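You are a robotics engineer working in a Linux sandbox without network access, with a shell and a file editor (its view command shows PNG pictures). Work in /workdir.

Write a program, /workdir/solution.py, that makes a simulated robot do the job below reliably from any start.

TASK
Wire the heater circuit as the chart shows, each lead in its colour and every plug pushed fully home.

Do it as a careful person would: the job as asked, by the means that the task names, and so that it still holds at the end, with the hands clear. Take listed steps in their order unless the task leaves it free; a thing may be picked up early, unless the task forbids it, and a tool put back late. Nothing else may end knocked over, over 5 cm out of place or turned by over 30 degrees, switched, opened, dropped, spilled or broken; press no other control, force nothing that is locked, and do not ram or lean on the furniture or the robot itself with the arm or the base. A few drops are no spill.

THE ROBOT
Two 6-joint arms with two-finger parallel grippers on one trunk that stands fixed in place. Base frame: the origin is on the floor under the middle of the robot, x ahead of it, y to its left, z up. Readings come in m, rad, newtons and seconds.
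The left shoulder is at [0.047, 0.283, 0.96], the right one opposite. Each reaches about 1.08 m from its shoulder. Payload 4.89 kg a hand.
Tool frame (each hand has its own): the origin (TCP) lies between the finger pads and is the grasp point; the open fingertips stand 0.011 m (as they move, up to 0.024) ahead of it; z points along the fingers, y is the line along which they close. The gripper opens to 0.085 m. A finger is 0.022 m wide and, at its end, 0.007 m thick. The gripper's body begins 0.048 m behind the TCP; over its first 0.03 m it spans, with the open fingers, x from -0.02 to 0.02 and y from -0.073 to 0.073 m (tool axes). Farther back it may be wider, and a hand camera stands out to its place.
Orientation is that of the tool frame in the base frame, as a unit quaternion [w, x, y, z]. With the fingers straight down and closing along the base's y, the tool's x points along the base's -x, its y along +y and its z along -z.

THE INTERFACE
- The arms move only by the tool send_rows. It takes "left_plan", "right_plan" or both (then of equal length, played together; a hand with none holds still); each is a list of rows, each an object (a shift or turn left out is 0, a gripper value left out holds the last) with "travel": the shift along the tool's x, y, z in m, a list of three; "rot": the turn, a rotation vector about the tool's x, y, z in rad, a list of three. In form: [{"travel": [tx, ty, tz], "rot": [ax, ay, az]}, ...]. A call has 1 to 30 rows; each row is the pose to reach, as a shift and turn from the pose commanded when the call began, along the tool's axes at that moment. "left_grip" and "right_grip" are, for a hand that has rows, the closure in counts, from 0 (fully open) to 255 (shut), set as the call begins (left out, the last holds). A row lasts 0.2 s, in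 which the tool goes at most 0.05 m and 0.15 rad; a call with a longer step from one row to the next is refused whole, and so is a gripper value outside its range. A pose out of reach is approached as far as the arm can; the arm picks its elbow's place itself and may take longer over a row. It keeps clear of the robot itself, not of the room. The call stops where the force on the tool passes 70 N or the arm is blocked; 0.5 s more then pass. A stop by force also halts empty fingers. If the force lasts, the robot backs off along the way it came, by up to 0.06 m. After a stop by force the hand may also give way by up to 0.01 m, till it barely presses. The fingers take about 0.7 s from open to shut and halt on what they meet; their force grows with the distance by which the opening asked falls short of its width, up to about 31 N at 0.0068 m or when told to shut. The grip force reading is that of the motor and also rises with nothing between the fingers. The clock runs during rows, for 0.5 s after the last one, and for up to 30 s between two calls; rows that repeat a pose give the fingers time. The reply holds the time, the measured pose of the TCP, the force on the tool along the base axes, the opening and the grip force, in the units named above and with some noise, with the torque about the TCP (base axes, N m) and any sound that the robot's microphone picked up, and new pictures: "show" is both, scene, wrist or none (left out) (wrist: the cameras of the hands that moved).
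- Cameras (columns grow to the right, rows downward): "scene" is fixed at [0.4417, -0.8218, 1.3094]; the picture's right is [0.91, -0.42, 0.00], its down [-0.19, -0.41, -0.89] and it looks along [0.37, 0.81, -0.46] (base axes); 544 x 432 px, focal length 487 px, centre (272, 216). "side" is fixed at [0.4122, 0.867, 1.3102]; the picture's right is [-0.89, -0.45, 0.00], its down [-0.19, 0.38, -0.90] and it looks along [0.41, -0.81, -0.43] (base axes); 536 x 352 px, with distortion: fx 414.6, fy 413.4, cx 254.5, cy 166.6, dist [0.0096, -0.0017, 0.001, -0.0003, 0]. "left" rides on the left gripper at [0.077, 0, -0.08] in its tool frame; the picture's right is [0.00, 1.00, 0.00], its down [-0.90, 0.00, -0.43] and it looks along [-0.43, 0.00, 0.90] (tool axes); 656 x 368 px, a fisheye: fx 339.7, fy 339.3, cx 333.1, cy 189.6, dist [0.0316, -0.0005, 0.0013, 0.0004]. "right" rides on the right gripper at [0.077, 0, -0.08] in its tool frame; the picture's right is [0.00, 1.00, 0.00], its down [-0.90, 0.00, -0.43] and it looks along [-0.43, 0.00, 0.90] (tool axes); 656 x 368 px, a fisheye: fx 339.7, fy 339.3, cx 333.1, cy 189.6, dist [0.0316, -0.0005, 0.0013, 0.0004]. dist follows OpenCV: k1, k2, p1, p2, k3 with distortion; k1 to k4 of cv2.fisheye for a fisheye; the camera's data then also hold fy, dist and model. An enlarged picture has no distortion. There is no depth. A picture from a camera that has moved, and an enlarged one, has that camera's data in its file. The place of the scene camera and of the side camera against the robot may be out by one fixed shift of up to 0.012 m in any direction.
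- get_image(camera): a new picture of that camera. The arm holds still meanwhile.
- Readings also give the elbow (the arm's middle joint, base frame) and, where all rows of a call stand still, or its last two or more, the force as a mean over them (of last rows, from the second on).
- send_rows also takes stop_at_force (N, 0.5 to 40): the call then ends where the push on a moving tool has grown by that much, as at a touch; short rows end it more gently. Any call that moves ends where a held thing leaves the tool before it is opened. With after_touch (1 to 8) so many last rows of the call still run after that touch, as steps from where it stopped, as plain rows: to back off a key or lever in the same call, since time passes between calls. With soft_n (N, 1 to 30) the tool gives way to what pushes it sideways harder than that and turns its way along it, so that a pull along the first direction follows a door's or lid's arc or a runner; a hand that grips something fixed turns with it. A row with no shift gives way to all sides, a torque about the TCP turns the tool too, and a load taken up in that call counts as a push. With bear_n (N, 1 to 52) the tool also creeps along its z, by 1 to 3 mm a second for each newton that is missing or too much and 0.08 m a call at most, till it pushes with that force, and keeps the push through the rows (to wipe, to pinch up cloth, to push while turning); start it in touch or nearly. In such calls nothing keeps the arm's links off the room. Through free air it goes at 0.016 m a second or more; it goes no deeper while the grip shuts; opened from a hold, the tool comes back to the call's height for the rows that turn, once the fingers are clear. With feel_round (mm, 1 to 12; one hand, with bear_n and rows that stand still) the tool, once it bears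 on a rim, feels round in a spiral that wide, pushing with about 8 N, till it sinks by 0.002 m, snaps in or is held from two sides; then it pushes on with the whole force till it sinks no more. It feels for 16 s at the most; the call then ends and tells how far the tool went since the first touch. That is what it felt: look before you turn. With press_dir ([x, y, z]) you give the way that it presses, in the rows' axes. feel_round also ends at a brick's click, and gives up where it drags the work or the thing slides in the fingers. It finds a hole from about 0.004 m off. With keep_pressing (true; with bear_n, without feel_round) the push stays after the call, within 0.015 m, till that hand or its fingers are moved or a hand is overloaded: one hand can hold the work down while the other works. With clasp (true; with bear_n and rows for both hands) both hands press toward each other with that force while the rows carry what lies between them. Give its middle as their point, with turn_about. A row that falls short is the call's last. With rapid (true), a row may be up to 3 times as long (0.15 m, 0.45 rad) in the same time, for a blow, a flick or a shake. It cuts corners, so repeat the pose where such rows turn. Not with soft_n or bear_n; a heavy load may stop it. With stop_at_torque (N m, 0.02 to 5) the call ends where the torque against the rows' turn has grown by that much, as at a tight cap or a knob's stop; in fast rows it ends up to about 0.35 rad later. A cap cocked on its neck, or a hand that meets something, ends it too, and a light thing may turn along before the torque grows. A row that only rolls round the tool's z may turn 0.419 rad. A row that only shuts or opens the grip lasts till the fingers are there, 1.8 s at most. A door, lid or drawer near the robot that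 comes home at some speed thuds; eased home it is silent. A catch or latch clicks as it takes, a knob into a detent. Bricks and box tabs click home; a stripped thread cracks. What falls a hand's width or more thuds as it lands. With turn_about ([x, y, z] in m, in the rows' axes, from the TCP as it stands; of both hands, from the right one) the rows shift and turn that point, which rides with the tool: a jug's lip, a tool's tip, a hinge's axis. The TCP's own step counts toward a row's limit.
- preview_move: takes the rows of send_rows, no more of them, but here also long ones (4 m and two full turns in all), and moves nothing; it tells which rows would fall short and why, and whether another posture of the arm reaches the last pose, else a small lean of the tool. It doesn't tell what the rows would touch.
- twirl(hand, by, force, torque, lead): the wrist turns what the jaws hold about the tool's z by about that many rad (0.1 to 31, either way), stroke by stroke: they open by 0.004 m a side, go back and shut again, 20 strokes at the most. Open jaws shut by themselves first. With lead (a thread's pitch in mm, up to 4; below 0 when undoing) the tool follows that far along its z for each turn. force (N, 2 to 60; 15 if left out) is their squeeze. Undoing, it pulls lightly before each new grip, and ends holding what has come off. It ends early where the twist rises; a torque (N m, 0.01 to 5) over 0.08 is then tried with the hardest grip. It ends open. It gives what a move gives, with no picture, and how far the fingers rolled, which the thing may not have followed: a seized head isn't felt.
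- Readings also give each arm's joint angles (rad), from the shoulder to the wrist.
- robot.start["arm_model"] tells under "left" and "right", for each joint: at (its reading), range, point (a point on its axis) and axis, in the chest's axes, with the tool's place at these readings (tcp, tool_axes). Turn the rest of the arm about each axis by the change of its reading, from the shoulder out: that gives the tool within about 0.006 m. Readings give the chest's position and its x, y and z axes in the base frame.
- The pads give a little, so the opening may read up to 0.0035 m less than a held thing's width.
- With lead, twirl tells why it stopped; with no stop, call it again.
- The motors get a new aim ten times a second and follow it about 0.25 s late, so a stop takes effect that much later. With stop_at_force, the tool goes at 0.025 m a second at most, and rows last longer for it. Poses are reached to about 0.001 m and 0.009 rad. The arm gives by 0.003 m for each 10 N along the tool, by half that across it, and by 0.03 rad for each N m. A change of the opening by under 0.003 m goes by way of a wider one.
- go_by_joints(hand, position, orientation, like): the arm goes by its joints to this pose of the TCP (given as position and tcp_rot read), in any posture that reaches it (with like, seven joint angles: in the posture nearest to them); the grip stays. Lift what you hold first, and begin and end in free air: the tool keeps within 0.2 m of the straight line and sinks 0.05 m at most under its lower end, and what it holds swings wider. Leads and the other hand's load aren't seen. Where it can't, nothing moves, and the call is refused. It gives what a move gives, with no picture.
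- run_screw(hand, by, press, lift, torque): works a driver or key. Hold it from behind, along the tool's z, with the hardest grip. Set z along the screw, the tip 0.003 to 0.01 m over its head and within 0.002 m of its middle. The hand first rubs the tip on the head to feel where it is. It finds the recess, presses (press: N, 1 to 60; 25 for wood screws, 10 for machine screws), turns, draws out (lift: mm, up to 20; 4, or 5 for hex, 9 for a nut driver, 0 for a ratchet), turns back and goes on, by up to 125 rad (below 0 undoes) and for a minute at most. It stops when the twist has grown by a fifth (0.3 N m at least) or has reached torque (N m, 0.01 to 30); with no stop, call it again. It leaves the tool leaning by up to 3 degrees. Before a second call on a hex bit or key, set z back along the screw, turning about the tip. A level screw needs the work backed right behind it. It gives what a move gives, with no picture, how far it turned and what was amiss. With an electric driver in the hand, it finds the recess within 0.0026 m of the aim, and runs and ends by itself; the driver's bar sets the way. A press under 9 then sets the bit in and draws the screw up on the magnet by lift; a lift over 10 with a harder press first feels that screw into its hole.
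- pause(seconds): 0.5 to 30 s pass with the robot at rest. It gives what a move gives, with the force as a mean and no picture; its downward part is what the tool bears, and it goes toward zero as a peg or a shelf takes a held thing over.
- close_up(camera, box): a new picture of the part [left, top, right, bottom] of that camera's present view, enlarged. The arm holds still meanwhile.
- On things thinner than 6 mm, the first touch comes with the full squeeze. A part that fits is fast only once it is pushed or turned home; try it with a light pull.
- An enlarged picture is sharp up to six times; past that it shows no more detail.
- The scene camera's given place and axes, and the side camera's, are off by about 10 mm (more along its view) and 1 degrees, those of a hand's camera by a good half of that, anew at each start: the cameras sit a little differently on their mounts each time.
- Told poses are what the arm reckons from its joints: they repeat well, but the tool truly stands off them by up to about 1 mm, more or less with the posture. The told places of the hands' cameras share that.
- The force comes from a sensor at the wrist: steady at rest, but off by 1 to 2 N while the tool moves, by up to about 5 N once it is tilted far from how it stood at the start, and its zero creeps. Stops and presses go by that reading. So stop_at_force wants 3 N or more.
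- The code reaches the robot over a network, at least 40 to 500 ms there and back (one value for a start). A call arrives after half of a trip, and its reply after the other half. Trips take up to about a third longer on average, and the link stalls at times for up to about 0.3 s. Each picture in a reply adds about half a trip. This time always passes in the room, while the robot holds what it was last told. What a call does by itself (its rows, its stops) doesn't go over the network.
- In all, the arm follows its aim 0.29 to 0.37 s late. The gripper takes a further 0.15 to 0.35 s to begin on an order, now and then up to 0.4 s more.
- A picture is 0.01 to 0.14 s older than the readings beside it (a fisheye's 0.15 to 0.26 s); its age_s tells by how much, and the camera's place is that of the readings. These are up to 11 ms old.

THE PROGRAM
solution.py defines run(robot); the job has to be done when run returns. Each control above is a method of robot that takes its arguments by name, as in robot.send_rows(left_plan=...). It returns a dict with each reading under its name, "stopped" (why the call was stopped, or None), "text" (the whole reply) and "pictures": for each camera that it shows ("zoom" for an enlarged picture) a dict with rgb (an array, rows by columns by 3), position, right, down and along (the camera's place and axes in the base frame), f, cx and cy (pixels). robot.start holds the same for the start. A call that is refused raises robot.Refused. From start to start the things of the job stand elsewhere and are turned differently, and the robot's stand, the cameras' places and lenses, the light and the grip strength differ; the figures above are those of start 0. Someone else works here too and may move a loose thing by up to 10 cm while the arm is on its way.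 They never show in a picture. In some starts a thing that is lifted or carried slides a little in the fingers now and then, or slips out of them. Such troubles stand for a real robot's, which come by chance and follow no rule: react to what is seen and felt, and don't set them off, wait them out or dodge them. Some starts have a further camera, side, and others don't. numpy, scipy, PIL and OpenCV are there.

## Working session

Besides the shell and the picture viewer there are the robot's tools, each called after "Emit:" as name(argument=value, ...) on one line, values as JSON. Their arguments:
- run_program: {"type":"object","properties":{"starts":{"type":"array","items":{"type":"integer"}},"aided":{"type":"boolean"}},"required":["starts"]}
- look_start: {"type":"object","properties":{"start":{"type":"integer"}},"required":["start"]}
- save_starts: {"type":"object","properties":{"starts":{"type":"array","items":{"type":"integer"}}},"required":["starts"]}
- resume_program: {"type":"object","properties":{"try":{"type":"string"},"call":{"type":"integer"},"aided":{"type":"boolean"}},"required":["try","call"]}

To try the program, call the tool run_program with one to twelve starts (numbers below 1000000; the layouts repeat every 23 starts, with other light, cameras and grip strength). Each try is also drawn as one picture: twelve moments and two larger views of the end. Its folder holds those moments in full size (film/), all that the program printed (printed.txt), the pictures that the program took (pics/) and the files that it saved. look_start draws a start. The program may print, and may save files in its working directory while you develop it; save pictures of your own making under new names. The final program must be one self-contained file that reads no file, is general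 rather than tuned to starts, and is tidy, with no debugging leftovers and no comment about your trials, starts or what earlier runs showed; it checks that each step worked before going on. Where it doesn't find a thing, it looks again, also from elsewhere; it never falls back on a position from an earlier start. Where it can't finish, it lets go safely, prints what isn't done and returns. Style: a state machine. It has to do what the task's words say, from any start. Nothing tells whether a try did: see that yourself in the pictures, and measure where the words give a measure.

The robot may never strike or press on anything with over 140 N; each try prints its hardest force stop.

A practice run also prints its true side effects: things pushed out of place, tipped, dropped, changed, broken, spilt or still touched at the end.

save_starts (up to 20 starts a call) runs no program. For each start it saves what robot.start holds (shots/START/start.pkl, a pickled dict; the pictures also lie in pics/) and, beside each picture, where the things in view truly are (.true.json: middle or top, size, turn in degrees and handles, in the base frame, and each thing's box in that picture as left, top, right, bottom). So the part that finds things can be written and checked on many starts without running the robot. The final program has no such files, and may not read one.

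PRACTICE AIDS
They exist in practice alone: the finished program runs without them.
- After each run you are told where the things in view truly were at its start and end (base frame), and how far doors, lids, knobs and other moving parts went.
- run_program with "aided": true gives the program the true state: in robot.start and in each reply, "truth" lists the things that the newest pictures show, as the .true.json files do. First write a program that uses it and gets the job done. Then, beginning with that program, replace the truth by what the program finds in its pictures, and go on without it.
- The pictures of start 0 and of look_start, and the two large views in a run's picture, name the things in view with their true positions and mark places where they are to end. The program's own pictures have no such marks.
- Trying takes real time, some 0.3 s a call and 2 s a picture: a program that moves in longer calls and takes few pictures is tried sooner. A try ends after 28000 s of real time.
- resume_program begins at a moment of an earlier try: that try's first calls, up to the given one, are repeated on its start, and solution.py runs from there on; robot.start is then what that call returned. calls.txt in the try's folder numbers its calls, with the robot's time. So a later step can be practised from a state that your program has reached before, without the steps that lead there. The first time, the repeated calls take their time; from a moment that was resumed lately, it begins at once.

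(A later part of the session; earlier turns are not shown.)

```bash
cd /workdir && wc -l src/*.py && cat src/00_head.py src/50_arms.py
```

```text
   45 src/00_head.py
  107 src/10_geometry.py
  190 src/20_sockets.py
  308 src/30_survey.py
  141 src/35_fit.py
   33 src/40_gripper.py
  140 src/50_arms.py
  328 src/60_plan.py
  344 src/70_job.py
 1636 total
"""Wires the heater circuit: five leads, ten plugs, one plug at a time.

The hand cameras find the sockets, which also serve to calibrate them. Before
each plug the bench is surveyed anew; the plug is taken by its barrel, measured
in the fingers, pushed home against a set force and checked in a close view.
Units are metres, radians, newtons and seconds, in the robot's base frame.
"""
import itertools
import math
from dataclasses import dataclass, replace

import cv2
import numpy as np
from scipy import ndimage, optimize
from scipy.spatial.transform import Rotation

HANDS = ("left", "right")
SIDE = {"left": 1.0, "right": -1.0}
COLOURS = ("red", "black", "yellow", "blue")
UP = np.array([0.0, 0.0, 1.0])

# The sockets from the robot's left to its right, with the colours of their discs.
SOCKETS = (("supply -", "black"), ("supply +", "red"),
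           ("ammeter +", "red"), ("ammeter -", "black"),
           ("heater +", "red"), ("heater -", "black"),
           ("heater V+", "yellow"), ("heater V-", "blue"),
           ("voltmeter +", "red"), ("voltmeter -", "black"))
# The chart: each lead's colour and the two sockets that it joins.
CHART = (("black", 0, 5), ("red", 1, 2), ("red", 3, 4), ("yellow", 6, 8), ("blue", 7, 9))
LEAD_COLOUR = {socket: colour for colour, *pair in CHART for socket in pair}
# The cases and the heater's block: the outer sockets under each, how far it reaches past
# them to the left and right, how far it stands back from the panel, and its height.
CASES = ((0, 1, 0.108, 0.024, 0.0, 0.122), (2, 3, 0.033, 0.033, 0.0, 0.137),
         (4, 7, 0.033, 0.033, 0.0, 0.082), (4, 7, -0.022, -0.022, 0.019, 0.143),
         (8, 9, 0.033, 0.033, 0.0, 0.137))
DISC_RADIUS, RING_RADIUS, HOLE_RADIUS = 0.0105, 0.00315, 0.0025
SOCKET_HEIGHT = 0.045

# A plug along its axis, measured from its middle.
PIN_TIP, BARREL_FRONT, BARREL_BACK, SLEEVE_END = 0.028, 0.010, -0.018, -0.028
PIN_RADIUS, BARREL_RADIUS, CABLE_RADIUS = 0.002, 0.0058, 0.002
# The widest gap between barrel and panel at which a plug counts as home.
HOME_GAP = 0.0007


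# ---------------------------------------------------------------- arms

class Arm:
    """An arm's joints, to tell beforehand which poses it reaches."""

    def __init__(self, start, name):
        model = start["arm_model"][name]
        chest, axes = np.array(start["chest position"]), np.array(start["chest axes"])
        used = np.any(model["axis"], axis=1)
        self.angles, self.limits = np.array(model["at"])[used], np.array(model["range"])[used]
        self.points = chest + np.array(model["point"])[used] @ axes
        self.ways = unit(np.array(model["axis"])[used] @ axes)
        self.tool = chest + np.array(model["tcp"]) @ axes, (np.array(model["tool_axes"]) @ axes).T

    def forward(self, angles):
        """The tool's pose, and how each joint shifts and turns it."""
        shift, rotation, points, ways = np.zeros(3), np.eye(3), [], []
        for point, way, step in zip(self.points, self.ways, turn(self.ways * (angles - self.angles)[:, None])):
            points.append(shift + rotation @ point)
            ways.append(rotation @ way)
            rotation = rotation @ step
            shift = points[-1] - rotation @ point
        place = shift + rotation @ self.tool[0]
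        return place, rotation @ self.tool[1], np.c_[np.cross(ways, place - np.array(points)), ways].T

    def reaches(self, place, yaw, lean):
        """Whether the pose lies well inside all joints' ranges; yaw counts full turns of the wrist."""
        goal, angles = hand_axes(yaw, lean), self.angles.copy()
        angles[-1] += (yaw - math.atan2(-self.tool[1][0, 1], self.tool[1][1, 1])) * np.sign(self.ways[-1, 2])
        for _ in range(25):
            at, axes, slopes = self.forward(angles)
            error = np.r_[place - at, Rotation.from_matrix(goal @ axes.T).as_rotvec()]
            if np.linalg.norm(error) < 1e-3:
                return bool(np.all(np.abs(angles - self.limits.mean(1)) < np.ptp(self.limits, axis=1) / 2 - 0.06)
                            and np.linalg.svd(slopes)[1][-1] > 0.035)
            step = np.linalg.lstsq(slopes, error, rcond=None)[0]
            angles += step / max(1, np.abs(step).max() / 0.3)
        return False


class Hand:
    """One arm with its gripper and camera. Poses are (place, axes) of the tool."""

    def __init__(self, robot, name):
        self.robot, self.name = robot, name
        self.arm = Arm(robot.start, name)
        self.read(robot.start)
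        self.aim = place, axes = self.pose
        self.lens = View(robot.start["pictures"][name])
        self.told_mount = (self.lens.told_origin - place) @ axes, axes.T @ self.lens.told_axes
        self.camera_error, self.white = np.zeros(6), np.ones(3)

    def read(self, reply):
        w, x, y, z = reply[self.name + "_tcp_rot"]
        self.pose = (np.array(reply[self.name + "_position"], float),
                     Rotation.from_quat([x, y, z, w]).as_matrix())
        self.force = np.array(reply.get(self.name + "_mean force", reply[self.name + "_force"]), float)
        self.opening = reply[self.name + "_opening"]

    @property
    def mount(self):
        """The camera's true place and axes in the tool frame."""
        place, axes = self.told_mount
        return place + axes @ self.camera_error[:3], axes @ turn(self.camera_error[3:])

    def rows(self, path, step=0.04, swing=0.13, start=None):
        """The poses, a row apart, that lead through a path from start or the present aim."""
        poses, (place, axes) = [], start or self.aim
        for goal, goal_axes in path:
            rotation = Rotation.from_matrix(axes.T @ goal_axes).as_rotvec()
            count = max(1, math.ceil(max(np.linalg.norm(goal - place) / step,
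                                         np.linalg.norm(rotation) / swing)))
            poses += [(place + (goal - place) * k / count, axes @ turn(rotation * k / count))
                      for k in range(1, count + 1)]
            place, axes = np.array(goal, float), goal_axes
        return poses

    def plan(self, poses):
        place, axes = self.aim
        return [{"travel": ((p - place) @ axes).tolist(),
                 "rot": Rotation.from_matrix(axes.T @ a).as_rotvec().tolist()} for p, a in poses]

    def go(self, *path, step=0.04, **options):
        """Follows a path of poses; True if nothing stopped it."""
        return play({self: self.rows(path, step)}, **options)

    def look(self, points=None):
        """A picture taken at rest in free air: the whole view, or enlarged around some points."""
        for _ in range(4):
            if points is None:
                view = View(self.robot.get_image(camera=self.name)["pictures"][self.name])
            else:
                view = View(self.robot.close_up(camera=self.name, box=self.box(points))["pictures"]["zoom"])
            axes = view.told_axes @ self.told_mount[1].T
            view.tool = view.told_origin - axes @ self.told_mount[0], axes
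            moved = np.linalg.norm(view.tool[0] - self.pose[0])
            self.pose = self.aim = view.tool
            if moved < 0.0012:
                break
        view.rgb = cv2.transform(view.rgb, np.diag(self.white.mean() / self.white))
        return view.correct(self.camera_error)

    def box(self, points):
        """The square of the camera's view that holds these points."""
        (place, axes), (offset, camera) = self.pose, self.mount
        self.lens.origin, self.lens.axes = place + axes @ offset, axes @ camera
        pixels = self.lens.project(points)
        half = int(np.clip(np.ptp(pixels, axis=0).max() / 2 + 8, 55, self.lens.size[1] // 2))
        middle = np.clip((pixels.min(0) + pixels.max(0)) / 2, half, self.lens.size - half).astype(int)
        return [*(middle - half).tolist(), *(middle + half).tolist()]

    def pose_to_see(self, point, way, distance, roll=0.0):
        """The pose that puts the camera at a distance from a point, looking at it this way."""
        place, axes = self.mount
        right = unit(np.cross(UP, way))
        camera = np.array([right, np.cross(way, right), way]).T @ turn([0, 0, roll]) @ turn([-0.1, 0, 0])
        tool = camera @ axes.T
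        return point - distance * way - tool @ place, tool


def play(moves, opening=None, rest=2, **options):
    """Plays rows of poses on one hand or both; True if nothing stopped them."""
    count = max(len(poses) for poses in moves.values()) + rest
    robot = next(iter(moves)).robot
    for first in range(0, count, 30):
        call, ends = dict(options), {}
        for hand, poses in moves.items():
            part = (poses + poses[-1:] * count)[first:min(first + 30, count)]
            call[hand.name + "_plan"], ends[hand] = hand.plan(part), part[-1]
            if opening is not None:
                call[hand.name + "_grip"] = round(255 * (1 - opening / WIDE))
        reply = robot.send_rows(**call)
        for hand in moves:
            hand.read(reply)
            hand.aim = hand.pose if reply["stopped"] else ends[hand]
        if reply["stopped"]:
            return False
    return True
```

```bash
cd /workdir && cat src/70_job.py
```

```text
# ---------------------------------------------------------------- the job

# Survey poses of the left hand (x, y, z, lean); the right hand's are their mirror images.
INNER, MIDDLE, OUTER = (0.62, 0.11, 1.015, 0.17), (0.757, 0.26, 1.02, 0.0), (0.62, 0.42, 1.015, 0.17)
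# Shifts of those poses, for looking again from elsewhere.
OUTLOOKS = ((0.0, 0.0, 0.0), (-0.05, 0.03, 0.03), (0.03, -0.03, 0.05), (-0.09, 0.0, 0.08))
# Calibration views of a socket: yaw, tilt downward, roll and distance of the camera.
CALIBRATION_VIEWS = ((0, 0.8, 0, 0.24), (-0.45, 0.9, -0.5, 0.24), (-0.45, 0.6, 0.5, 0.22), (0, 0.45, 0, 0.2),
                     (0.45, 0.6, -0.5, 0.22), (0.45, 0.9, 0.5, 0.24), (0, 0.7, 0, 0.17))
# The doubt about a plug's pose (see fit_plug): on the bench, in a socket, and in the fingers
# as it was taken, after a slide, and after its tip has touched the panel.
LYING, SEATED = (0.005, 0.004, 0.001, 0.08, 0.03), (0.004, 0.0005, 0.0002, 0.02, 0.015)
HELD, SLID = (0.002, 0.0012, 0.0007, 0.015, 0.04), (0.006, 0.0012, 0.005, 0.015, 0.22)
TOUCHED = (0.0005, 0.0012, 0.004, 0.015, 0.15)
CRUISE_HEIGHT, HOVER_HEIGHT = 0.22, 0.06
PIN_LENGTH = PIN_TIP - BARREL_FRONT
ARM_STIFFNESS, HOME_FORCE, SNAG_FORCE = 3300.0, 20.0, 15.0
MOST_ROUNDS, MOST_MISSES = 40, 3


def survey_pose(hand, pose, outlook=0):
    x, y, z, lean = pose
    return np.array([x, SIDE[hand.name] * y, z]) + OUTLOOKS[outlook], hand_axes(0, lean)


def fly(paths, **options):
    """Moves hands briskly through the free air above the instruments; True if nothing stopped them."""
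    return play({hand: hand.rows(path, 0.09, 0.27) for hand, path in paths.items()}, rapid=True, **options)


class Job:
    """The state machine. Each state is a method that returns the next state.

    calibrate -> look_round -> inspect -> choose -> approach -> grasp -> carry -> align -> insert
    -> release -> look_round, till choose finds all plugs home and leads to finish. A step that fails
    leads to put_back or set_down if a plug is in the fingers, then to let_go and on to look_round.
    """

    def __init__(self, robot):
        self.hands = [Hand(robot, name) for name in HANDS]
        self.row = self.survey = self.planner = None
        self.sockets = {}       # hand -> the sockets' places as that hand sees them
        self.wired = {}         # socket -> the gap between its plug and the panel
        self.plugs = []
        self.joined = []        # the pairs of plugs known to be the ends of one lead
        self.setbacks = []
        self.way_back = []
        self.move = self.grip = self.hole = self.trouble = None
        self.outlook = self.rounds = self.misses = 0
        self.touched = False

    # ---- steps that the states share

    def above(self, place):
        return np.array([place[0], place[1], max(place[2], self.row.bench + CRUISE_HEIGHT)])

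    def visit(self, hand, path, **options):
        """Flies one hand along a path while the other makes way."""
        other = self.hands[hand is self.hands[0]]
        return fly({hand: path, other: [survey_pose(other, OUTER)]}, **options)

    def sweep(self):
        """Pictures of the whole bench, three from each hand."""
        views = {hand: [] for hand in self.hands}
        stations = [(INNER, OUTER), (MIDDLE, MIDDLE), (OUTER, INNER)]
        if self.move and self.move.hand.name == "left":
            stations = stations[1:] + stations[:1]
        for poses in stations:
            fly({hand: [survey_pose(hand, pose, self.outlook)] for hand, pose in zip(self.hands, poses)}, opening=WIDE)
            for hand in self.hands:
                views[hand].append(hide_fingers(hand.look()))
        return views

    def elsewhere(self, state, trouble):
        """Goes back to a state that looks, this time from other places, while there are any."""
        self.outlook += 1
        if self.outlook < len(OUTLOOKS):
            return state
        self.trouble = trouble
        return self.finish

    def measure_gap(self, socket):
        """How far a socket's plug stands off its panel, from a close view; None if it has no plug."""
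        row, hand = self.row, self.hands[int(self.row.places[socket, 1] < 0)]
        place = self.sockets[hand][socket]
        for side in (0.0, 0.3, -0.3):
            self.visit(hand, [hand.pose_to_see(place - 0.01 * row.inward, heading(row.yaw + side, -0.95), 0.26)])
            view = hand.look(np.array([place + 0.014 * UP, place - 0.045 * row.inward]))
            hole, score = fit_socket(view, row, place, plugged=True)
            home = replace(seated(row, socket), middle=hole - BARREL_FRONT * row.inward)
            plug = fit_plug(view, row, home, SEATED)
            if score > 0.55 and plug.score > 0.95:
                return (home.middle - plug.middle) @ row.inward
            if fit_socket(view, row, place)[1] > 0.6:
                break
        return None

    def tip_at(self, depth):
        """The pose that puts the pin's tip so deep into its socket."""
        return self.grip.pose(self.hole + (depth - PIN_TIP) * self.row.inward, self.row.yaw)

    def push(self, free, *depths):
        """Aims the pin's tip at these depths in turn. Returns the force against it and its true depth."""
        hand = self.move.hand
        hand.go(*map(self.tip_at, depths), step=0.003)
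        tip = hand.pose[0] + hand.pose[1] @ self.grip.offset + PIN_TIP * self.row.inward
        return (free - hand.force) @ self.row.inward, (tip - self.hole) @ self.row.inward

    def holding(self):
        """Whether the opening matches what the move is to hold."""
        radius = CABLE_RADIUS if self.move.socket is None else BARREL_RADIUS
        return -0.003 < self.move.hand.opening - 2 * radius < 0.002

    # ---- states

    def calibrate(self):
        views = self.sweep()
        discs = {hand: [d for view in views[hand] for d in find_discs(view, heading(0))] for hand in self.hands}
        places = find_row(sum(discs.values(), []))
        if places is None:
            return self.elsewhere(self.calibrate, "the sockets were not found")
        yaw = Row(places).yaw
        for hand, socket in zip(self.hands[::-1], (6, 2)):
            for turned, tilt, roll, distance in CALIBRATION_VIEWS:
                fly({hand: [hand.pose_to_see(places[socket], heading(yaw + turned, -tilt), distance, roll)]})
                discs[hand] += find_discs(hand.look(), heading(yaw))
            fly({hand: [survey_pose(hand, OUTER)]}, rest=0)
            named = name_discs(discs[hand], places, 0.025)
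            sightings = np.bincount([k for k, _ in named], minlength=len(SOCKETS))
            if np.any(sightings[SIDE[hand.name] * places[:, 1] > 0] < 3):
                return self.elsewhere(self.calibrate, "a camera did not see its sockets")
            hand.camera_error, places, miss = calibrate(named, places)
            if miss > 0.0006:
                return self.elsewhere(self.calibrate, "a camera could not be calibrated")
            hand.white = hand.white * np.median([unit(disc.white) for _, disc in named], 0)
            self.sockets[hand] = places
        left, right = (self.sockets[hand] for hand in self.hands)
        self.row = Row(np.vstack([left[:5], right[5:]]))
        self.outlook = 0
        return self.look_round

    def look_round(self):
        self.rounds += 1
        if self.trouble or self.rounds > MOST_ROUNDS:
            self.trouble = self.trouble or "too many attempts failed"
            return self.finish
        self.survey = Survey(self.row, sum(self.sweep().values(), []))
        return self.inspect

    def inspect(self):
        """Looks closely at the sockets last worked on or in doubt, and at all once all are wired."""
        sockets = range(len(SOCKETS))
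        worked = (self.move.socket, self.move.plug.socket) if self.move else ()
        due = [k for k in sockets if k in worked or self.survey.holds(k) != (k in self.wired)]
        if len({*due, *self.wired}) == len(SOCKETS):
            due = sockets
        for socket in due:
            self.wired[socket] = self.measure_gap(socket)
            if self.wired[socket] is None:
                del self.wired[socket]
        return self.choose

    def choose(self):
        self.survey.find_leads(self.wired, self.joined)
        self.plugs = self.survey.plugs
        self.joined = [p.lead for p in self.plugs if p.mate]
        if not self.undone():
            return self.finish
        self.planner = Planner(self.survey, self.hands, self.setbacks)
        self.move = self.planner.next_move(pressed=self.outlook > 0)
        if self.move is None:
            return self.elsewhere(self.look_round, "no plug can be taken")
        if self.move.plug.socket is not None and self.move.landing is not None:
            self.setbacks.append(self.move)
        self.outlook = self.misses = 0
        self.touched = False
        return self.approach

    def approach(self):
        """Hovers over the plug and measures where it lies now."""
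        move, hand = self.move, self.move.hand
        place, axes = grasp_pose(move.plug, move.lean, self.row.bench)
        halfway = (hand.aim[0] + self.above(place)) / 2, hand_axes(move.yaw / 2, move.lean)
        if not (self.visit(hand, [halfway, (self.above(place), axes)], opening=NARROW, rest=0)
                and hand.go((place + HOVER_HEIGHT * UP, axes), rest=1)):
            return self.let_go
        if move.socket is not None:
            plug = fit_plug(hand.look(), self.row, move.plug, LYING)
            if plug.score < 0.8:
                return self.let_go
            move.yaw += plug.yaw - move.plug.yaw
            move.plug = plug
        return self.grasp

    def grasp(self):
        """Feels its way down to the bench, or goes down beside a wired plug, and shuts the fingers."""
        move, hand = self.move, self.move.hand
        place, axes = grasp_pose(move.plug, move.lean, self.row.bench)
        if not hand.go((place + 0.03 * UP, axes), (place + 0.015 * UP, axes), rest=0):
            return self.let_go
        feel = 0.005 * (move.plug.socket is None)
        rows = [(place + height * UP, axes) for height in np.r_[0.012:0.004:-0.003, 0.0045:-feel - 0.001:-0.0015]]
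        touched = not play({hand: rows}, rest=0, stop_at_force=4)
        if hand.pose[0][2] > place[2] + 0.0065:
            return self.let_go
        hand.go((hand.pose[0] + 0.0005 * UP if touched else place, axes), opening=SHUT, rest=2)
        if not self.holding():
            return self.let_go
        self.grip = Grip.of(move.plug, hand.pose)
        self.grip.offset[1] = 0.0
        return self.carry

    def carry(self):
        """Follows the route; a lead that may snag is lifted slowly, and only against a light pull."""
        move, hand = self.move, self.move.hand
        poses = [self.grip.pose(middle, yaw) for middle, yaw in move.route]
        rows = [hand.aim] + hand.rows(poses[:1], 0.005 if move.plug.socket is not None else 0.02)
        rows += hand.rows(poses[1:], 0.03, start=poses[0])
        heights = np.array([place[2] for place, _ in rows])
        top = np.flatnonzero(heights > heights.max() - 0.001)[-1] if move.may_snag else 1
        lifted = not move.may_snag or play({hand: rows[1:top + 1]}, rest=0, stop_at_force=SNAG_FORCE)
        arrived = lifted and play({hand: rows[top:]})
        if move.socket is None or not self.holding():
            return self.let_go
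        if arrived:
            return self.align
        passed = np.argmin([np.linalg.norm(place - hand.pose[0]) + 0.1 * np.linalg.norm(axes - hand.pose[1])
                            for place, axes in rows])
        self.way_back = rows[:max(passed, 1)][::-1]
        return self.put_back

    def align(self):
        """Measures the plug in the fingers and its socket in one picture."""
        move, hand, row = self.move, self.move.hand, self.row
        place, axes = hand.pose
        guess = Plug(move.plug.colour, place + axes @ self.grip.offset, row.yaw)
        socket = self.sockets[hand][move.socket]
        view = hand.look(np.array([guess.at(SLEEVE_END - 0.008), socket + 0.013 * UP]))
        plug = fit_plug(view, row, guess, TOUCHED if self.touched else HELD, held=True)
        slid = fit_plug(view, row, guess, SLID, held=True)
        if slid.score > plug.score + 0.05:
            plug = slid
        hole, score = fit_socket(view, row, socket)
        self.hole = hole if score > 0.5 else socket
        grip = Grip.of(plug, view.tool)
        home = grip.pose(self.hole - BARREL_FRONT * row.inward, row.yaw)
        if plug.score < 0.35 or grip.lean > 0.6 or case_clearance(row, home) < 0.002:
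            return self.set_down
        self.grip = grip
        return self.insert

    def insert(self):
        """Enters the socket in short stages, then pushes till the plug stands firm at full depth."""
        hand = self.move.hand
        free = hand.force
        force, depth = self.push(free, -0.005, 0.005)
        if force < 8:
            force, depth = self.push(free, 0.011)
        if force < 8:
            aim = PIN_LENGTH + 0.001
            for _ in range(3):
                aim += (HOME_FORCE - force) / ARM_STIFFNESS
                force, depth = self.push(free, aim)
                if force > HOME_FORCE - 5:
                    break
        if not self.holding():
            return self.let_go
        if depth > PIN_LENGTH - 0.004:
            hand.go((hand.pose[0] + 0.0006 * self.row.inward, hand.pose[1]), rest=0)
            if self.move.plug.mate:
                self.joined.append((seated(self.row, self.move.socket), self.move.plug.mate))
            return self.release
        self.touched = abs(depth) < 0.006
        if self.touched:
            self.grip.offset -= depth * self.row.inward @ hand.pose[1]
        self.push(free, PIN_TIP - STAND_OFF)
        self.misses += 1
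        return self.align if self.misses < MOST_MISSES else self.set_down

    def put_back(self):
        """Takes a plug whose lead has snagged back along the way it came."""
        self.move.hand.go(*self.way_back, rest=0, stop_at_force=8)
        return self.let_go

    def set_down(self):
        """Lays the plug in the fingers on a free spot of the bench."""
        hand = self.move.hand
        place, axes = hand.aim
        offset = axes @ self.grip.offset
        spot = self.planner.resting_place(self.move.plug, place + offset) - offset
        height = max(place[2], spot[2] + CARRY_HEIGHT)
        hand.go((np.r_[place[:2], height], axes), (np.r_[spot[:2], height], axes), (spot + 0.04 * UP, axes),
                rest=0, stop_at_force=SNAG_FORCE)
        hand.go((np.r_[hand.aim[0][:2], spot[2]], axes), step=0.002, rest=0, stop_at_force=5)
        return self.let_go

    def let_go(self):
        self.setbacks.append(self.move)
        return self.release

    def release(self):
        """Opens the fingers and takes the hand straight up."""
        hand = self.move.hand
        hand.go(hand.aim, opening=NARROW, rest=0)
        self.grip = None
        place, axes = hand.aim
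        yaw = self.move.yaw + wrap(math.atan2(-axes[0, 1], axes[1, 1]) - self.move.yaw)
        rows = hand.rows([(place + 0.02 * UP, axes)], 0.01)
        rows += hand.rows([(self.above(place + 0.02 * UP), axes)], 0.045, start=rows[-1])
        play({hand: rows}, rest=0)
        if 2.5 < abs(yaw) < 4:
            fly({hand: [(hand.aim[0], hand_axes(yaw / 2, self.move.lean))]}, rest=0)
        return self.look_round

    def finish(self):
        fly({hand: [survey_pose(hand, OUTER)] for hand in self.hands}, opening=WIDE)
        return self.report

    def report(self):
        undone = self.undone()
        print(f"Not done ({self.trouble}): {'; '.join(undone)}" if undone else "Done: all ten plugs are home.")

    def undone(self):
        """The leads of the chart that were not seen to join their sockets with both plugs home."""
        joined = {(p.socket, p.mate.socket) for p in self.plugs if p.mate and max(p.gap, p.mate.gap) <= HOME_GAP}
        return [f"the {colour} lead from {SOCKETS[a][0]} to {SOCKETS[b][0]}"
                for colour, a, b in CHART if (a, b) not in joined]

    def refused(self, refusal):
        """The state to go on with after a refused call: put down what is held, then end."""
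        first, self.trouble = self.trouble is None, f"a call was refused: {refusal}"
        if not first:
            return self.report
        return self.set_down if self.grip else self.release if self.move else self.finish


def run(robot):
    job = Job(robot)
    state = job.calibrate
    while state:
        try:
            state = state()
        except robot.Refused as refusal:
            state = job.refused(refusal)
```

```bash
cd /workdir && cat src/60_plan.py src/40_gripper.py
```

```text
# ---------------------------------------------------------------- choosing the next plug

LEANS, CABLE_LEAN = (0.26, 0.35, 0.2, 0.43), 0.05
CARRY_HEIGHT = 0.09
STAND_OFF = PIN_TIP + 0.014
# A lead that hangs from a level plug has its other end so far behind that plug, so far to the
# side of its curl, and so much further down than its cable is long.
HANG_BACK, HANG_ASIDE, HANG_EXTRA = 0.085, 0.022, 0.035
# How far the loop of a wired lead reaches out from the panels, and the radius of its corners.
LOOP_DEPTH, LOOP_RADIUS = 0.135, 0.04


@dataclass
class Grip:
    """How a plug sits in the fingers: its middle in the tool frame, and the lean that levels it."""
    offset: np.ndarray
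    lean: float

    @classmethod
    def of(cls, plug, pose):
        place, axes = pose
        return cls((plug.middle - place) @ axes, math.asin(axes[:, 2] @ heading(plug.yaw)) - plug.pitch)

    def pose(self, middle, yaw):
        """The tool's pose that puts the plug's middle there, level and pointing that way."""
        axes = hand_axes(yaw, self.lean)
        return middle - axes @ self.offset, axes


@dataclass
class Move:
    """A plug, the hand that takes it with this yaw and lean, and its way to a socket.

    The route holds the plug's places and yaws. landing is where its other end is to be laid.
    A move with no socket is a tug: its plug stands for the piece of cable that is pulled.
    """
    plug: Plug
    hand: Hand
    yaw: float
    lean: float
    route: list
    may_snag: bool
    socket: int = None
    landing: np.ndarray = None


def grasp_pose(plug, lean, bench):
    """The fingers across the barrel, their tips as low as the bench allows."""
    axes, spot = hand_axes(plug.yaw, lean), plug.at(GRIP_AT)
    floor = max(bench, spot[2] - 0.008)
    return spot - (floor + tip_depth(lean) - spot[2]) / math.cos(lean) * axes[:, 2], axes


def swept_distance(points, pose):
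    """How far points are from the space that the gripper sweeps on its way down to a pose."""
    below = points[:, None] - np.arange(0, 0.065, 0.005)[:, None] * UP
    return box_distance((below - pose[0]) @ pose[1], GRIPPER_BOXES).min(1, initial=np.inf)


def plug_clearance(plug, pose):
    return (swept_distance(plug.body, pose) - BODY_RADII).min()


def case_clearance(row, pose):
    return row.clearance(pose[0] + GRIPPER_POINTS @ pose[1].T).min()


def wrist_yaws(yaw):
    """The ways round to a heading that the wrist has room for."""
    return [way for way in (yaw, yaw - math.copysign(math.tau, yaw)) if abs(way) < 3.6]


def under_loops(row, points, pairs):
    """How surely points lie within the loops of leads that join these pairs of sockets."""
    local, share = row.local(points), np.zeros(points.shape[:-1])
    for pair in pairs:
        ends = row.local(row.places[list(pair)])[:, 1]
        out = np.stack([-local[..., 0] - LOOP_DEPTH, np.abs(local[..., 1] - ends.mean()) - np.ptp(ends) / 2])
        share = np.maximum(share, ramp(np.hypot(*np.maximum(out + LOOP_RADIUS, 0)) - LOOP_RADIUS, 0.018, 0.0))
    return share


class Planner:
    """Weighs the plugs of a survey against each other. setbacks are the moves that went wrong."""

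    def __init__(self, survey, hands, setbacks):
        self.survey, self.row, self.hands, self.setbacks = survey, survey.row, hands, setbacks
        self.plugs = survey.plugs
        self.loose = [p for p in self.plugs if p.socket is None]
        self.taken = {p.socket: p for p in self.plugs if p.socket is not None}
        self.loops = [pair for _, *pair in CHART if all(k in self.taken for k in pair)]

    def targets(self, plug):
        """The sockets that a plug may go to, each with the one for its lead's other end."""
        pairs = [(a, b) for colour, a, b in CHART if colour == plug.colour]
        pairs += [(b, a) for a, b in pairs]
        if plug.mate and plug.mate.socket is not None:
            return [(a, b) for a, b in pairs if b == plug.mate.socket and a not in self.taken]
        pairs = [pair for pair in pairs if all(self.taken.get(k, plug) is plug for k in pair)]
        rivals = [p for p in self.loose if p.colour == plug.colour and p not in plug.lead]
        if len(pairs) > 2 and rivals:
            leftmost = np.mean([p.middle[1] for p in rivals]) < np.mean([p.middle[1] for p in plug.lead])
            pairs = pairs[0::2] if leftmost else pairs[1::2]
        return pairs

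    def blocked(self, plug, pose, wired):
        """Whether the cases or these wired plugs keep the tool from a pose, or the plug from rising."""
        close = [p for p in wired if p is not plug and np.linalg.norm(p.middle - plug.middle) < 0.13]
        return case_clearance(self.row, pose) < 0.003 or any(
            plug_clearance(p, pose) < 0.002 or plan_distance(plug.body, p.body).min() < 0.012 for p in close)

    def covering(self, plug, more=()):
        """How surely a plug would catch on the loops of the wired leads, or on some more, when it is lifted."""
        barrel, pin = under_loops(self.row, plug.at(np.array([[GRIP_AT], [PIN_TIP]])), [*self.loops, *more])
        return max(barrel, 0.5 * pin)

    def hindrance(self, plug, pose):
        """What it costs to take a plug with the tool at this pose, for all that is in the way."""
        if self.blocked(plug, pose, self.taken.values()):
            return math.inf
        cost = 16 * self.covering(plug) * plug.free
        for other in self.plugs:
            cable = other.cable[plan_distance(other.cable, plug.middle[None]) < 0.12]
            cost += min(ramp(swept_distance(cable, pose), 0.005, 0.001).sum() * 0.6, 6)
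            if other is not plug:
                cost += 16 * ramp(plug_clearance(other, pose), 0.002, -0.003)
        return cost

    def regret(self, plug):
        """What it costs to try again where it went wrong before, or where a plug is in doubt."""
        return 6 * sum(move.plug.near(plug) for move in self.setbacks) + 10 * ramp(plug.score, 0.5, 0.3)

    def unrest(self, spots, lead):
        """How bad each spot is for a loose plug to lie on till it is picked up."""
        cost = 10 * ramp(self.row.clearance(spots), 0.11, 0.05) + 6 * under_loops(self.row, spots, self.loops) \
            + 12 * ramp(self.survey.value(self.survey.margin, spots), 0.06, 0.015)
        for other in self.plugs:
            if other not in lead:
                wired = other.socket is not None
                cost += 7 * ramp(plan_distance(spots, other.body), 0.075 if wired else 0.06, 0.02)
                cost += (4 if wired else 2) * ramp(plan_distance(spots, other.cable), 0.05, 0.01)
        for move in self.setbacks:
            if move.landing is not None:
                cost += 4 * ramp(plan_distance(spots, move.landing[None]), 0.07, 0.02)
        return cost

    def shut_in(self, plug, lead):
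        """How surely a plug can no longer be taken once another lead is wired."""
        pair = self.targets(next(iter(lead)))[0]
        wired = [*self.taken.values(), *(seated(self.row, k) for k in pair)]
        if all(self.blocked(plug, grasp_pose(plug, lean, self.row.bench), wired) for lean in LEANS):
            return 1.0
        return self.covering(plug, [pair])

    def burials(self):
        """For each plug of a free lead, the least that it costs to wire that lead next.

        The cost is for the plugs that come to lie shut in by the leads wired before their own.
        """
        leads = list({frozenset(p.lead) for p in self.loose if p.free and self.targets(p)})
        shut = {(lead, other): [self.shut_in(p, other) for p in lead] for lead, other in itertools.permutations(leads, 2)}
        least = {}
        for order in itertools.permutations(leads):
            shares = [np.max([shut[lead, other] for other in order[:k]], 0) for k, lead in enumerate(order) if k]
            cost = sum(20 * share.min() + 3 * share.max() for share in shares)
            for plug in order[0] if order else ():
                least[plug] = min(cost, least.get(plug, cost))
        return least

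    def landings(self, plug, pair):
        """Where the other end may lie, with the cost, the best first; None leaves it where it is.

        A lead keeps its curl: its other end lies best on that side, and its socket should too.
        """
        mate, row, length = plug.mate, self.row, CABLE_LENGTH[plug.colour]
        if plug.gap > HOME_GAP or mate and mate.socket is not None:
            return [(0.0, None)]
        here, there = row.local(row.places[list(pair)])[:, 1]
        reach = np.arange(0.12, length - 0.039, 0.02)
        x, y = np.meshgrid(np.arange(-0.19, -0.119, 0.0175), np.r_[reach, -reach])
        spots = row.place(x, here + y, 0.0)
        twist = 6 * (plug.curl * (there - here) < 0)
        costs = 3 + twist + self.unrest(spots.reshape(-1, 3), plug.lead).reshape(x.shape) + 7 * (plug.curl * y < 0) \
            + 10 * np.abs(np.abs(y) - 0.7 * length) + 10 * np.abs(x + 0.145) \
            + 8 * ramp(-np.sign(row.places[pair[1], 1]) * spots[..., 1], 0.05, 0.14)
        options = [(line.min(), places[line.argmin()]) for line, places in zip(costs, spots)]
        if mate and plug.free:
            span = plan_distance(row.place(np.array([-0.04, -0.09]), here, 0.0), mate.middle[None])
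            if span.min() > 0.08 and span.max() < length - 0.045:
                options.append((twist + self.unrest(mate.middle[None], plug.lead)[0] + 6 * self.covering(mate), None))
        return sorted(options, key=lambda option: option[0])

    def route(self, plug, yaw, socket, landing):
        """The plug's places and yaws from where it is to just before a socket.

        With a landing, the whole lead is lifted over the free bench, pointing along the row.
        Its lower end is set on that spot and laid over by an arc toward the socket.
        """
        row = self.row
        x, y, _ = row.local(plug.middle)
        goal, swing = row.local(row.places[socket])[1], yaw - row.yaw
        way = []
        if plug.socket is not None:
            x = -STAND_OFF
            way.append((x, y, SOCKET_HEIGHT, swing))
        lane = -0.06 - 0.013 * abs(swing)
        way += [(x, y, CARRY_HEIGHT, swing), (min(x, lane), y, CARRY_HEIGHT, swing)]
        if landing is None:
            way.append(((min(x, lane) + lane) / 2, (y + goal) / 2, CARRY_HEIGHT, swing / 2))
        else:
            lane, spot, _ = row.local(landing)
            side, drop = np.sign(goal - spot), CABLE_LENGTH[plug.colour] + HANG_EXTRA
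            lane += side * plug.curl * HANG_ASIDE
            tip, along = spot - side * PIN_TIP, side * math.pi / 2
            over = tip + side * HANG_BACK
            rise = np.median([y, row.local(plug.lead[-1].middle)[1] + side * HANG_BACK, over])
            way += [((x + lane) / 2 - 0.01, y, 0.115, (swing + along) / 2), (lane, y, 0.14, along),
                    (lane, rise, drop + 0.055, along), (lane, over, drop + 0.055, along), (lane, over, drop, along)]
            way += [(lane, tip + side * radius * math.sin(angle), radius * math.cos(angle), along)
                    for angle, radius in ((0.62, drop + 0.003), (0.98, drop - 0.012))]
        way += [(-0.06, goal, CARRY_HEIGHT, 0), (-STAND_OFF, goal, SOCKET_HEIGHT + 0.012, 0),
                (-STAND_OFF, goal, SOCKET_HEIGHT, 0)]
        if plug.gap > HOME_GAP:
            del way[1:]
        return [(row.place(x, y, height), row.yaw + swing) for x, y, height, swing in way]

    def passable(self, hand, grip, route):
        """Whether the arm gets along a route, clear of the cases."""
        between = (grip.pose(start + share * (end - start), first + share * (last - first))
                   for (start, first), (end, last) in zip(route, route[1:]) for share in (0.25, 0.5, 0.75, 1))
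        return all(hand.arm.reaches(grip.pose(middle, yaw)[0], yaw, grip.lean)
                   for middle, yaw in sorted(route, key=lambda point: -point[0][2])) \
            and all(case_clearance(self.row, pose) > 0.004 for pose in between)

    def first_move(self, plug, pair, most):
        """The first way found to bring a plug to the first socket of a pair, with its cost."""
        row, socket = self.row, pair[0]
        poses = {lean: grasp_pose(plug, lean, row.bench) for lean in LEANS}
        hindrances = {lean: self.hindrance(plug, pose) + 3 * abs(lean - LEANS[0]) for lean, pose in poses.items()}
        hands = sorted(self.hands, key=lambda h: -SIDE[h.name] * (plug.middle[1] + row.places[socket, 1]))
        grasps = [(hand, lean, yaw) for lean in sorted(LEANS, key=hindrances.get) if hindrances[lean] < most
                  for hand in hands for yaw in wrist_yaws(plug.yaw)
                  if hand.arm.reaches(poses[lean][0], yaw, lean)
                  and hand.arm.reaches(Grip.of(plug, poses[lean]).pose(row.places[socket], row.yaw)[0], row.yaw, lean)]
        lying = np.concatenate([part for p in plug.lead for part in (p.body, p.cable)])
        may_snag = under_loops(row, lying[lying[:, 2] < row.bench + 0.015], self.loops).any()
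        for cost, landing in self.landings(plug, pair):
            for hand, lean, yaw in grasps:
                route = self.route(plug, yaw, socket, landing)
                if self.passable(hand, Grip.of(plug, poses[lean]), route):
                    return cost + hindrances[lean], Move(plug, hand, yaw, lean, route, may_snag, socket, landing)
        return math.inf, None

    def best_move(self, most):
        """Finishes a lead before it starts another, and lays a lead anew only if it must.

        most is the hindrance that a grasp may have.
        """
        options, burials = [], self.burials()
        for plug in self.plugs:
            cost = self.regret(plug)
            if plug.gap > HOME_GAP:
                options.append((cost, plug, (plug.socket, None)))
                continue
            for pair in self.targets(plug):
                if plug.free:
                    way = abs(plug.middle[1] - self.row.places[pair[0], 1])
                    options.append((cost + 14 + burials[plug] + 4 * way, plug, pair))
                else:
                    options.append((cost + (plug.socket is not None) * (13 + 3 * (pair[0] != plug.socket)), plug, pair))
        least, best = math.inf, None
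        for cost, plug, pair in sorted(options, key=lambda option: option[0]):
            if cost < least:
                extra, move = self.first_move(plug, pair, most)
                if cost + extra < least:
                    least, best = cost + extra, move
        return best

    def slack(self, plug, spots, used=0.0):
        """What it costs to bring a lead to these spots, held so far from a plug, if its mate is wired."""
        if not plug.mate or plug.mate.socket is None:
            return np.zeros(len(spots))
        span = plan_distance(spots, plug.mate.at(SLEEVE_END)[None]) + used
        return 30 * ramp(span - CABLE_LENGTH[plug.colour], -0.07, -0.02)

    def best_tug(self, most):
        """Draws a plug that cannot be taken out into the open by its cable, if that costs less than most."""
        ways = np.array([heading(yaw) for yaw in np.arange(0, math.tau, math.tau / 12)])
        shifts = np.concatenate([0.05 * ways, 0.08 * ways, 0.11 * ways])
        options = []
        for plug in self.loose:
            tried = sum(move.socket is None and move.plug.colour == plug.colour for move in self.setbacks)
            unrest = self.unrest(plug.middle + shifts, plug.lead) + 10 * ramp(plug.score, 0.5, 0.3) + 5 * tried
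            for k in range(4, len(plug.cable) - 2, 3):
                way = unit((plug.cable[k - 2] - plug.cable[k + 2]) * [1, 1, 0])
                piece = Plug(plug.colour, plug.cable[k] - GRIP_AT * way, math.atan2(way[1], way[0]))
                place, axes = grasp_pose(piece, CABLE_LEAN, self.row.bench)
                edge = 12 * ramp(self.survey.value(self.survey.margin, piece.middle + shifts), 0.02, 0.0)
                costs = unrest + edge + self.slack(plug, piece.middle + shifts, k * STRIDE) + 3 * unit(shifts) @ way \
                    + 25 * k * STRIDE + self.regret(piece) + 2 * self.hindrance(piece, (place, axes))
                for cost, shift in sorted(zip(costs, shifts), key=lambda option: option[0])[:3]:
                    cost += sum(self.hindrance(replace(piece, middle=piece.middle + step), (place + step, axes))
                                for step in (shift / 2, shift)) / 2
                    options.append((cost, piece, shift, Grip.of(piece, (place, axes))))
        for cost, piece, shift, grip in sorted(options, key=lambda option: option[0]):
            hand = self.hands[int(piece.middle[1] < 0)]
            for yaw in wrist_yaws(piece.yaw) if cost < most else ():
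                route = [(piece.middle + step, yaw) for step in (0.01 * UP, 0.01 * UP + shift, 0.003 * UP + shift)]
                if self.passable(hand, grip, route):
                    return Move(piece, hand, yaw, CABLE_LEAN, route, may_snag=True)
        return None

    def next_move(self, pressed):
        """The best free grasp; if there is none and it is pressed, a tug or a hindered grasp."""
        move = self.best_move(14)
        if move or not pressed:
            return move
        return self.best_tug(30) or self.best_move(30) or self.best_tug(math.inf)

    def resting_place(self, plug, near):
        """A free spot on the bench for a plug that is in the fingers."""
        x, y = np.meshgrid(np.arange(-0.19, -0.099, 0.015), self.row.local(near)[1] + np.arange(-0.1, 0.101, 0.02))
        spots = self.row.place(x.ravel(), y.ravel(), 0.0)
        lead = [p for p in self.plugs if p.near(plug) or p is plug.mate]
        costs = self.unrest(spots, lead) + self.slack(plug, spots) + 20 * plan_distance(spots, near[None])
        return spots[costs.argmin()]


# ---------------------------------------------------------------- the gripper's shape

FINGER_TIP, FINGER_HALF_WIDTH = 0.024, 0.011
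WIDE, NARROW, SHUT = 0.085, 0.019, 0.0
GRIP_AT = -0.007

# Boxes in the tool frame around the nearly shut gripper: fingers, links, body and camera.
GRIPPER_BOXES = np.array([
    ([-0.011, -0.022, -0.012], [0.011, 0.022, 0.024]), ([-0.014, -0.040, -0.035], [0.014, 0.040, -0.012]),
    ([-0.020, -0.057, -0.055], [0.020, 0.057, -0.035]), ([-0.020, -0.067, -0.100], [0.020, 0.067, -0.055]),
    ([-0.036, -0.036, -0.170], [0.036, 0.036, -0.100]), ([-0.055, -0.016, -0.120], [-0.030, 0.016, -0.082]),
    ([0.064, -0.014, -0.110], [0.100, 0.014, -0.074])])
GRIPPER_POINTS = np.concatenate([box_points(low, high, 0.018) for low, high in GRIPPER_BOXES])


def tip_depth(lean):
    """How far the fingers' lowest corner lies under the TCP."""
    return FINGER_TIP * math.cos(lean) + FINGER_HALF_WIDTH * abs(math.sin(lean))


def hide_fingers(view):
    """Marks in view.clear what the wide open fingers leave of the picture."""
    place, axes = view.tool
    view.clear = np.ones(view.rgb.shape[:2], np.uint8)
    for low, high in (([-0.013, 0.040, -0.035], [0.013, 0.053, 0.009]),
                      ([-0.013, 0.045, -0.035], [0.013, 0.060, 0.002]),
                      ([-0.021, 0.025, -0.070], [0.021, 0.085, -0.024])):
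        for side in (1, -1):
            points = place + box_points(low, high, 0.01) * [1, side, 1] @ axes.T
            cv2.fillConvexPoly(view.clear, cv2.convexHull(view.project(points).astype(np.int32)), 0)
    return view
```

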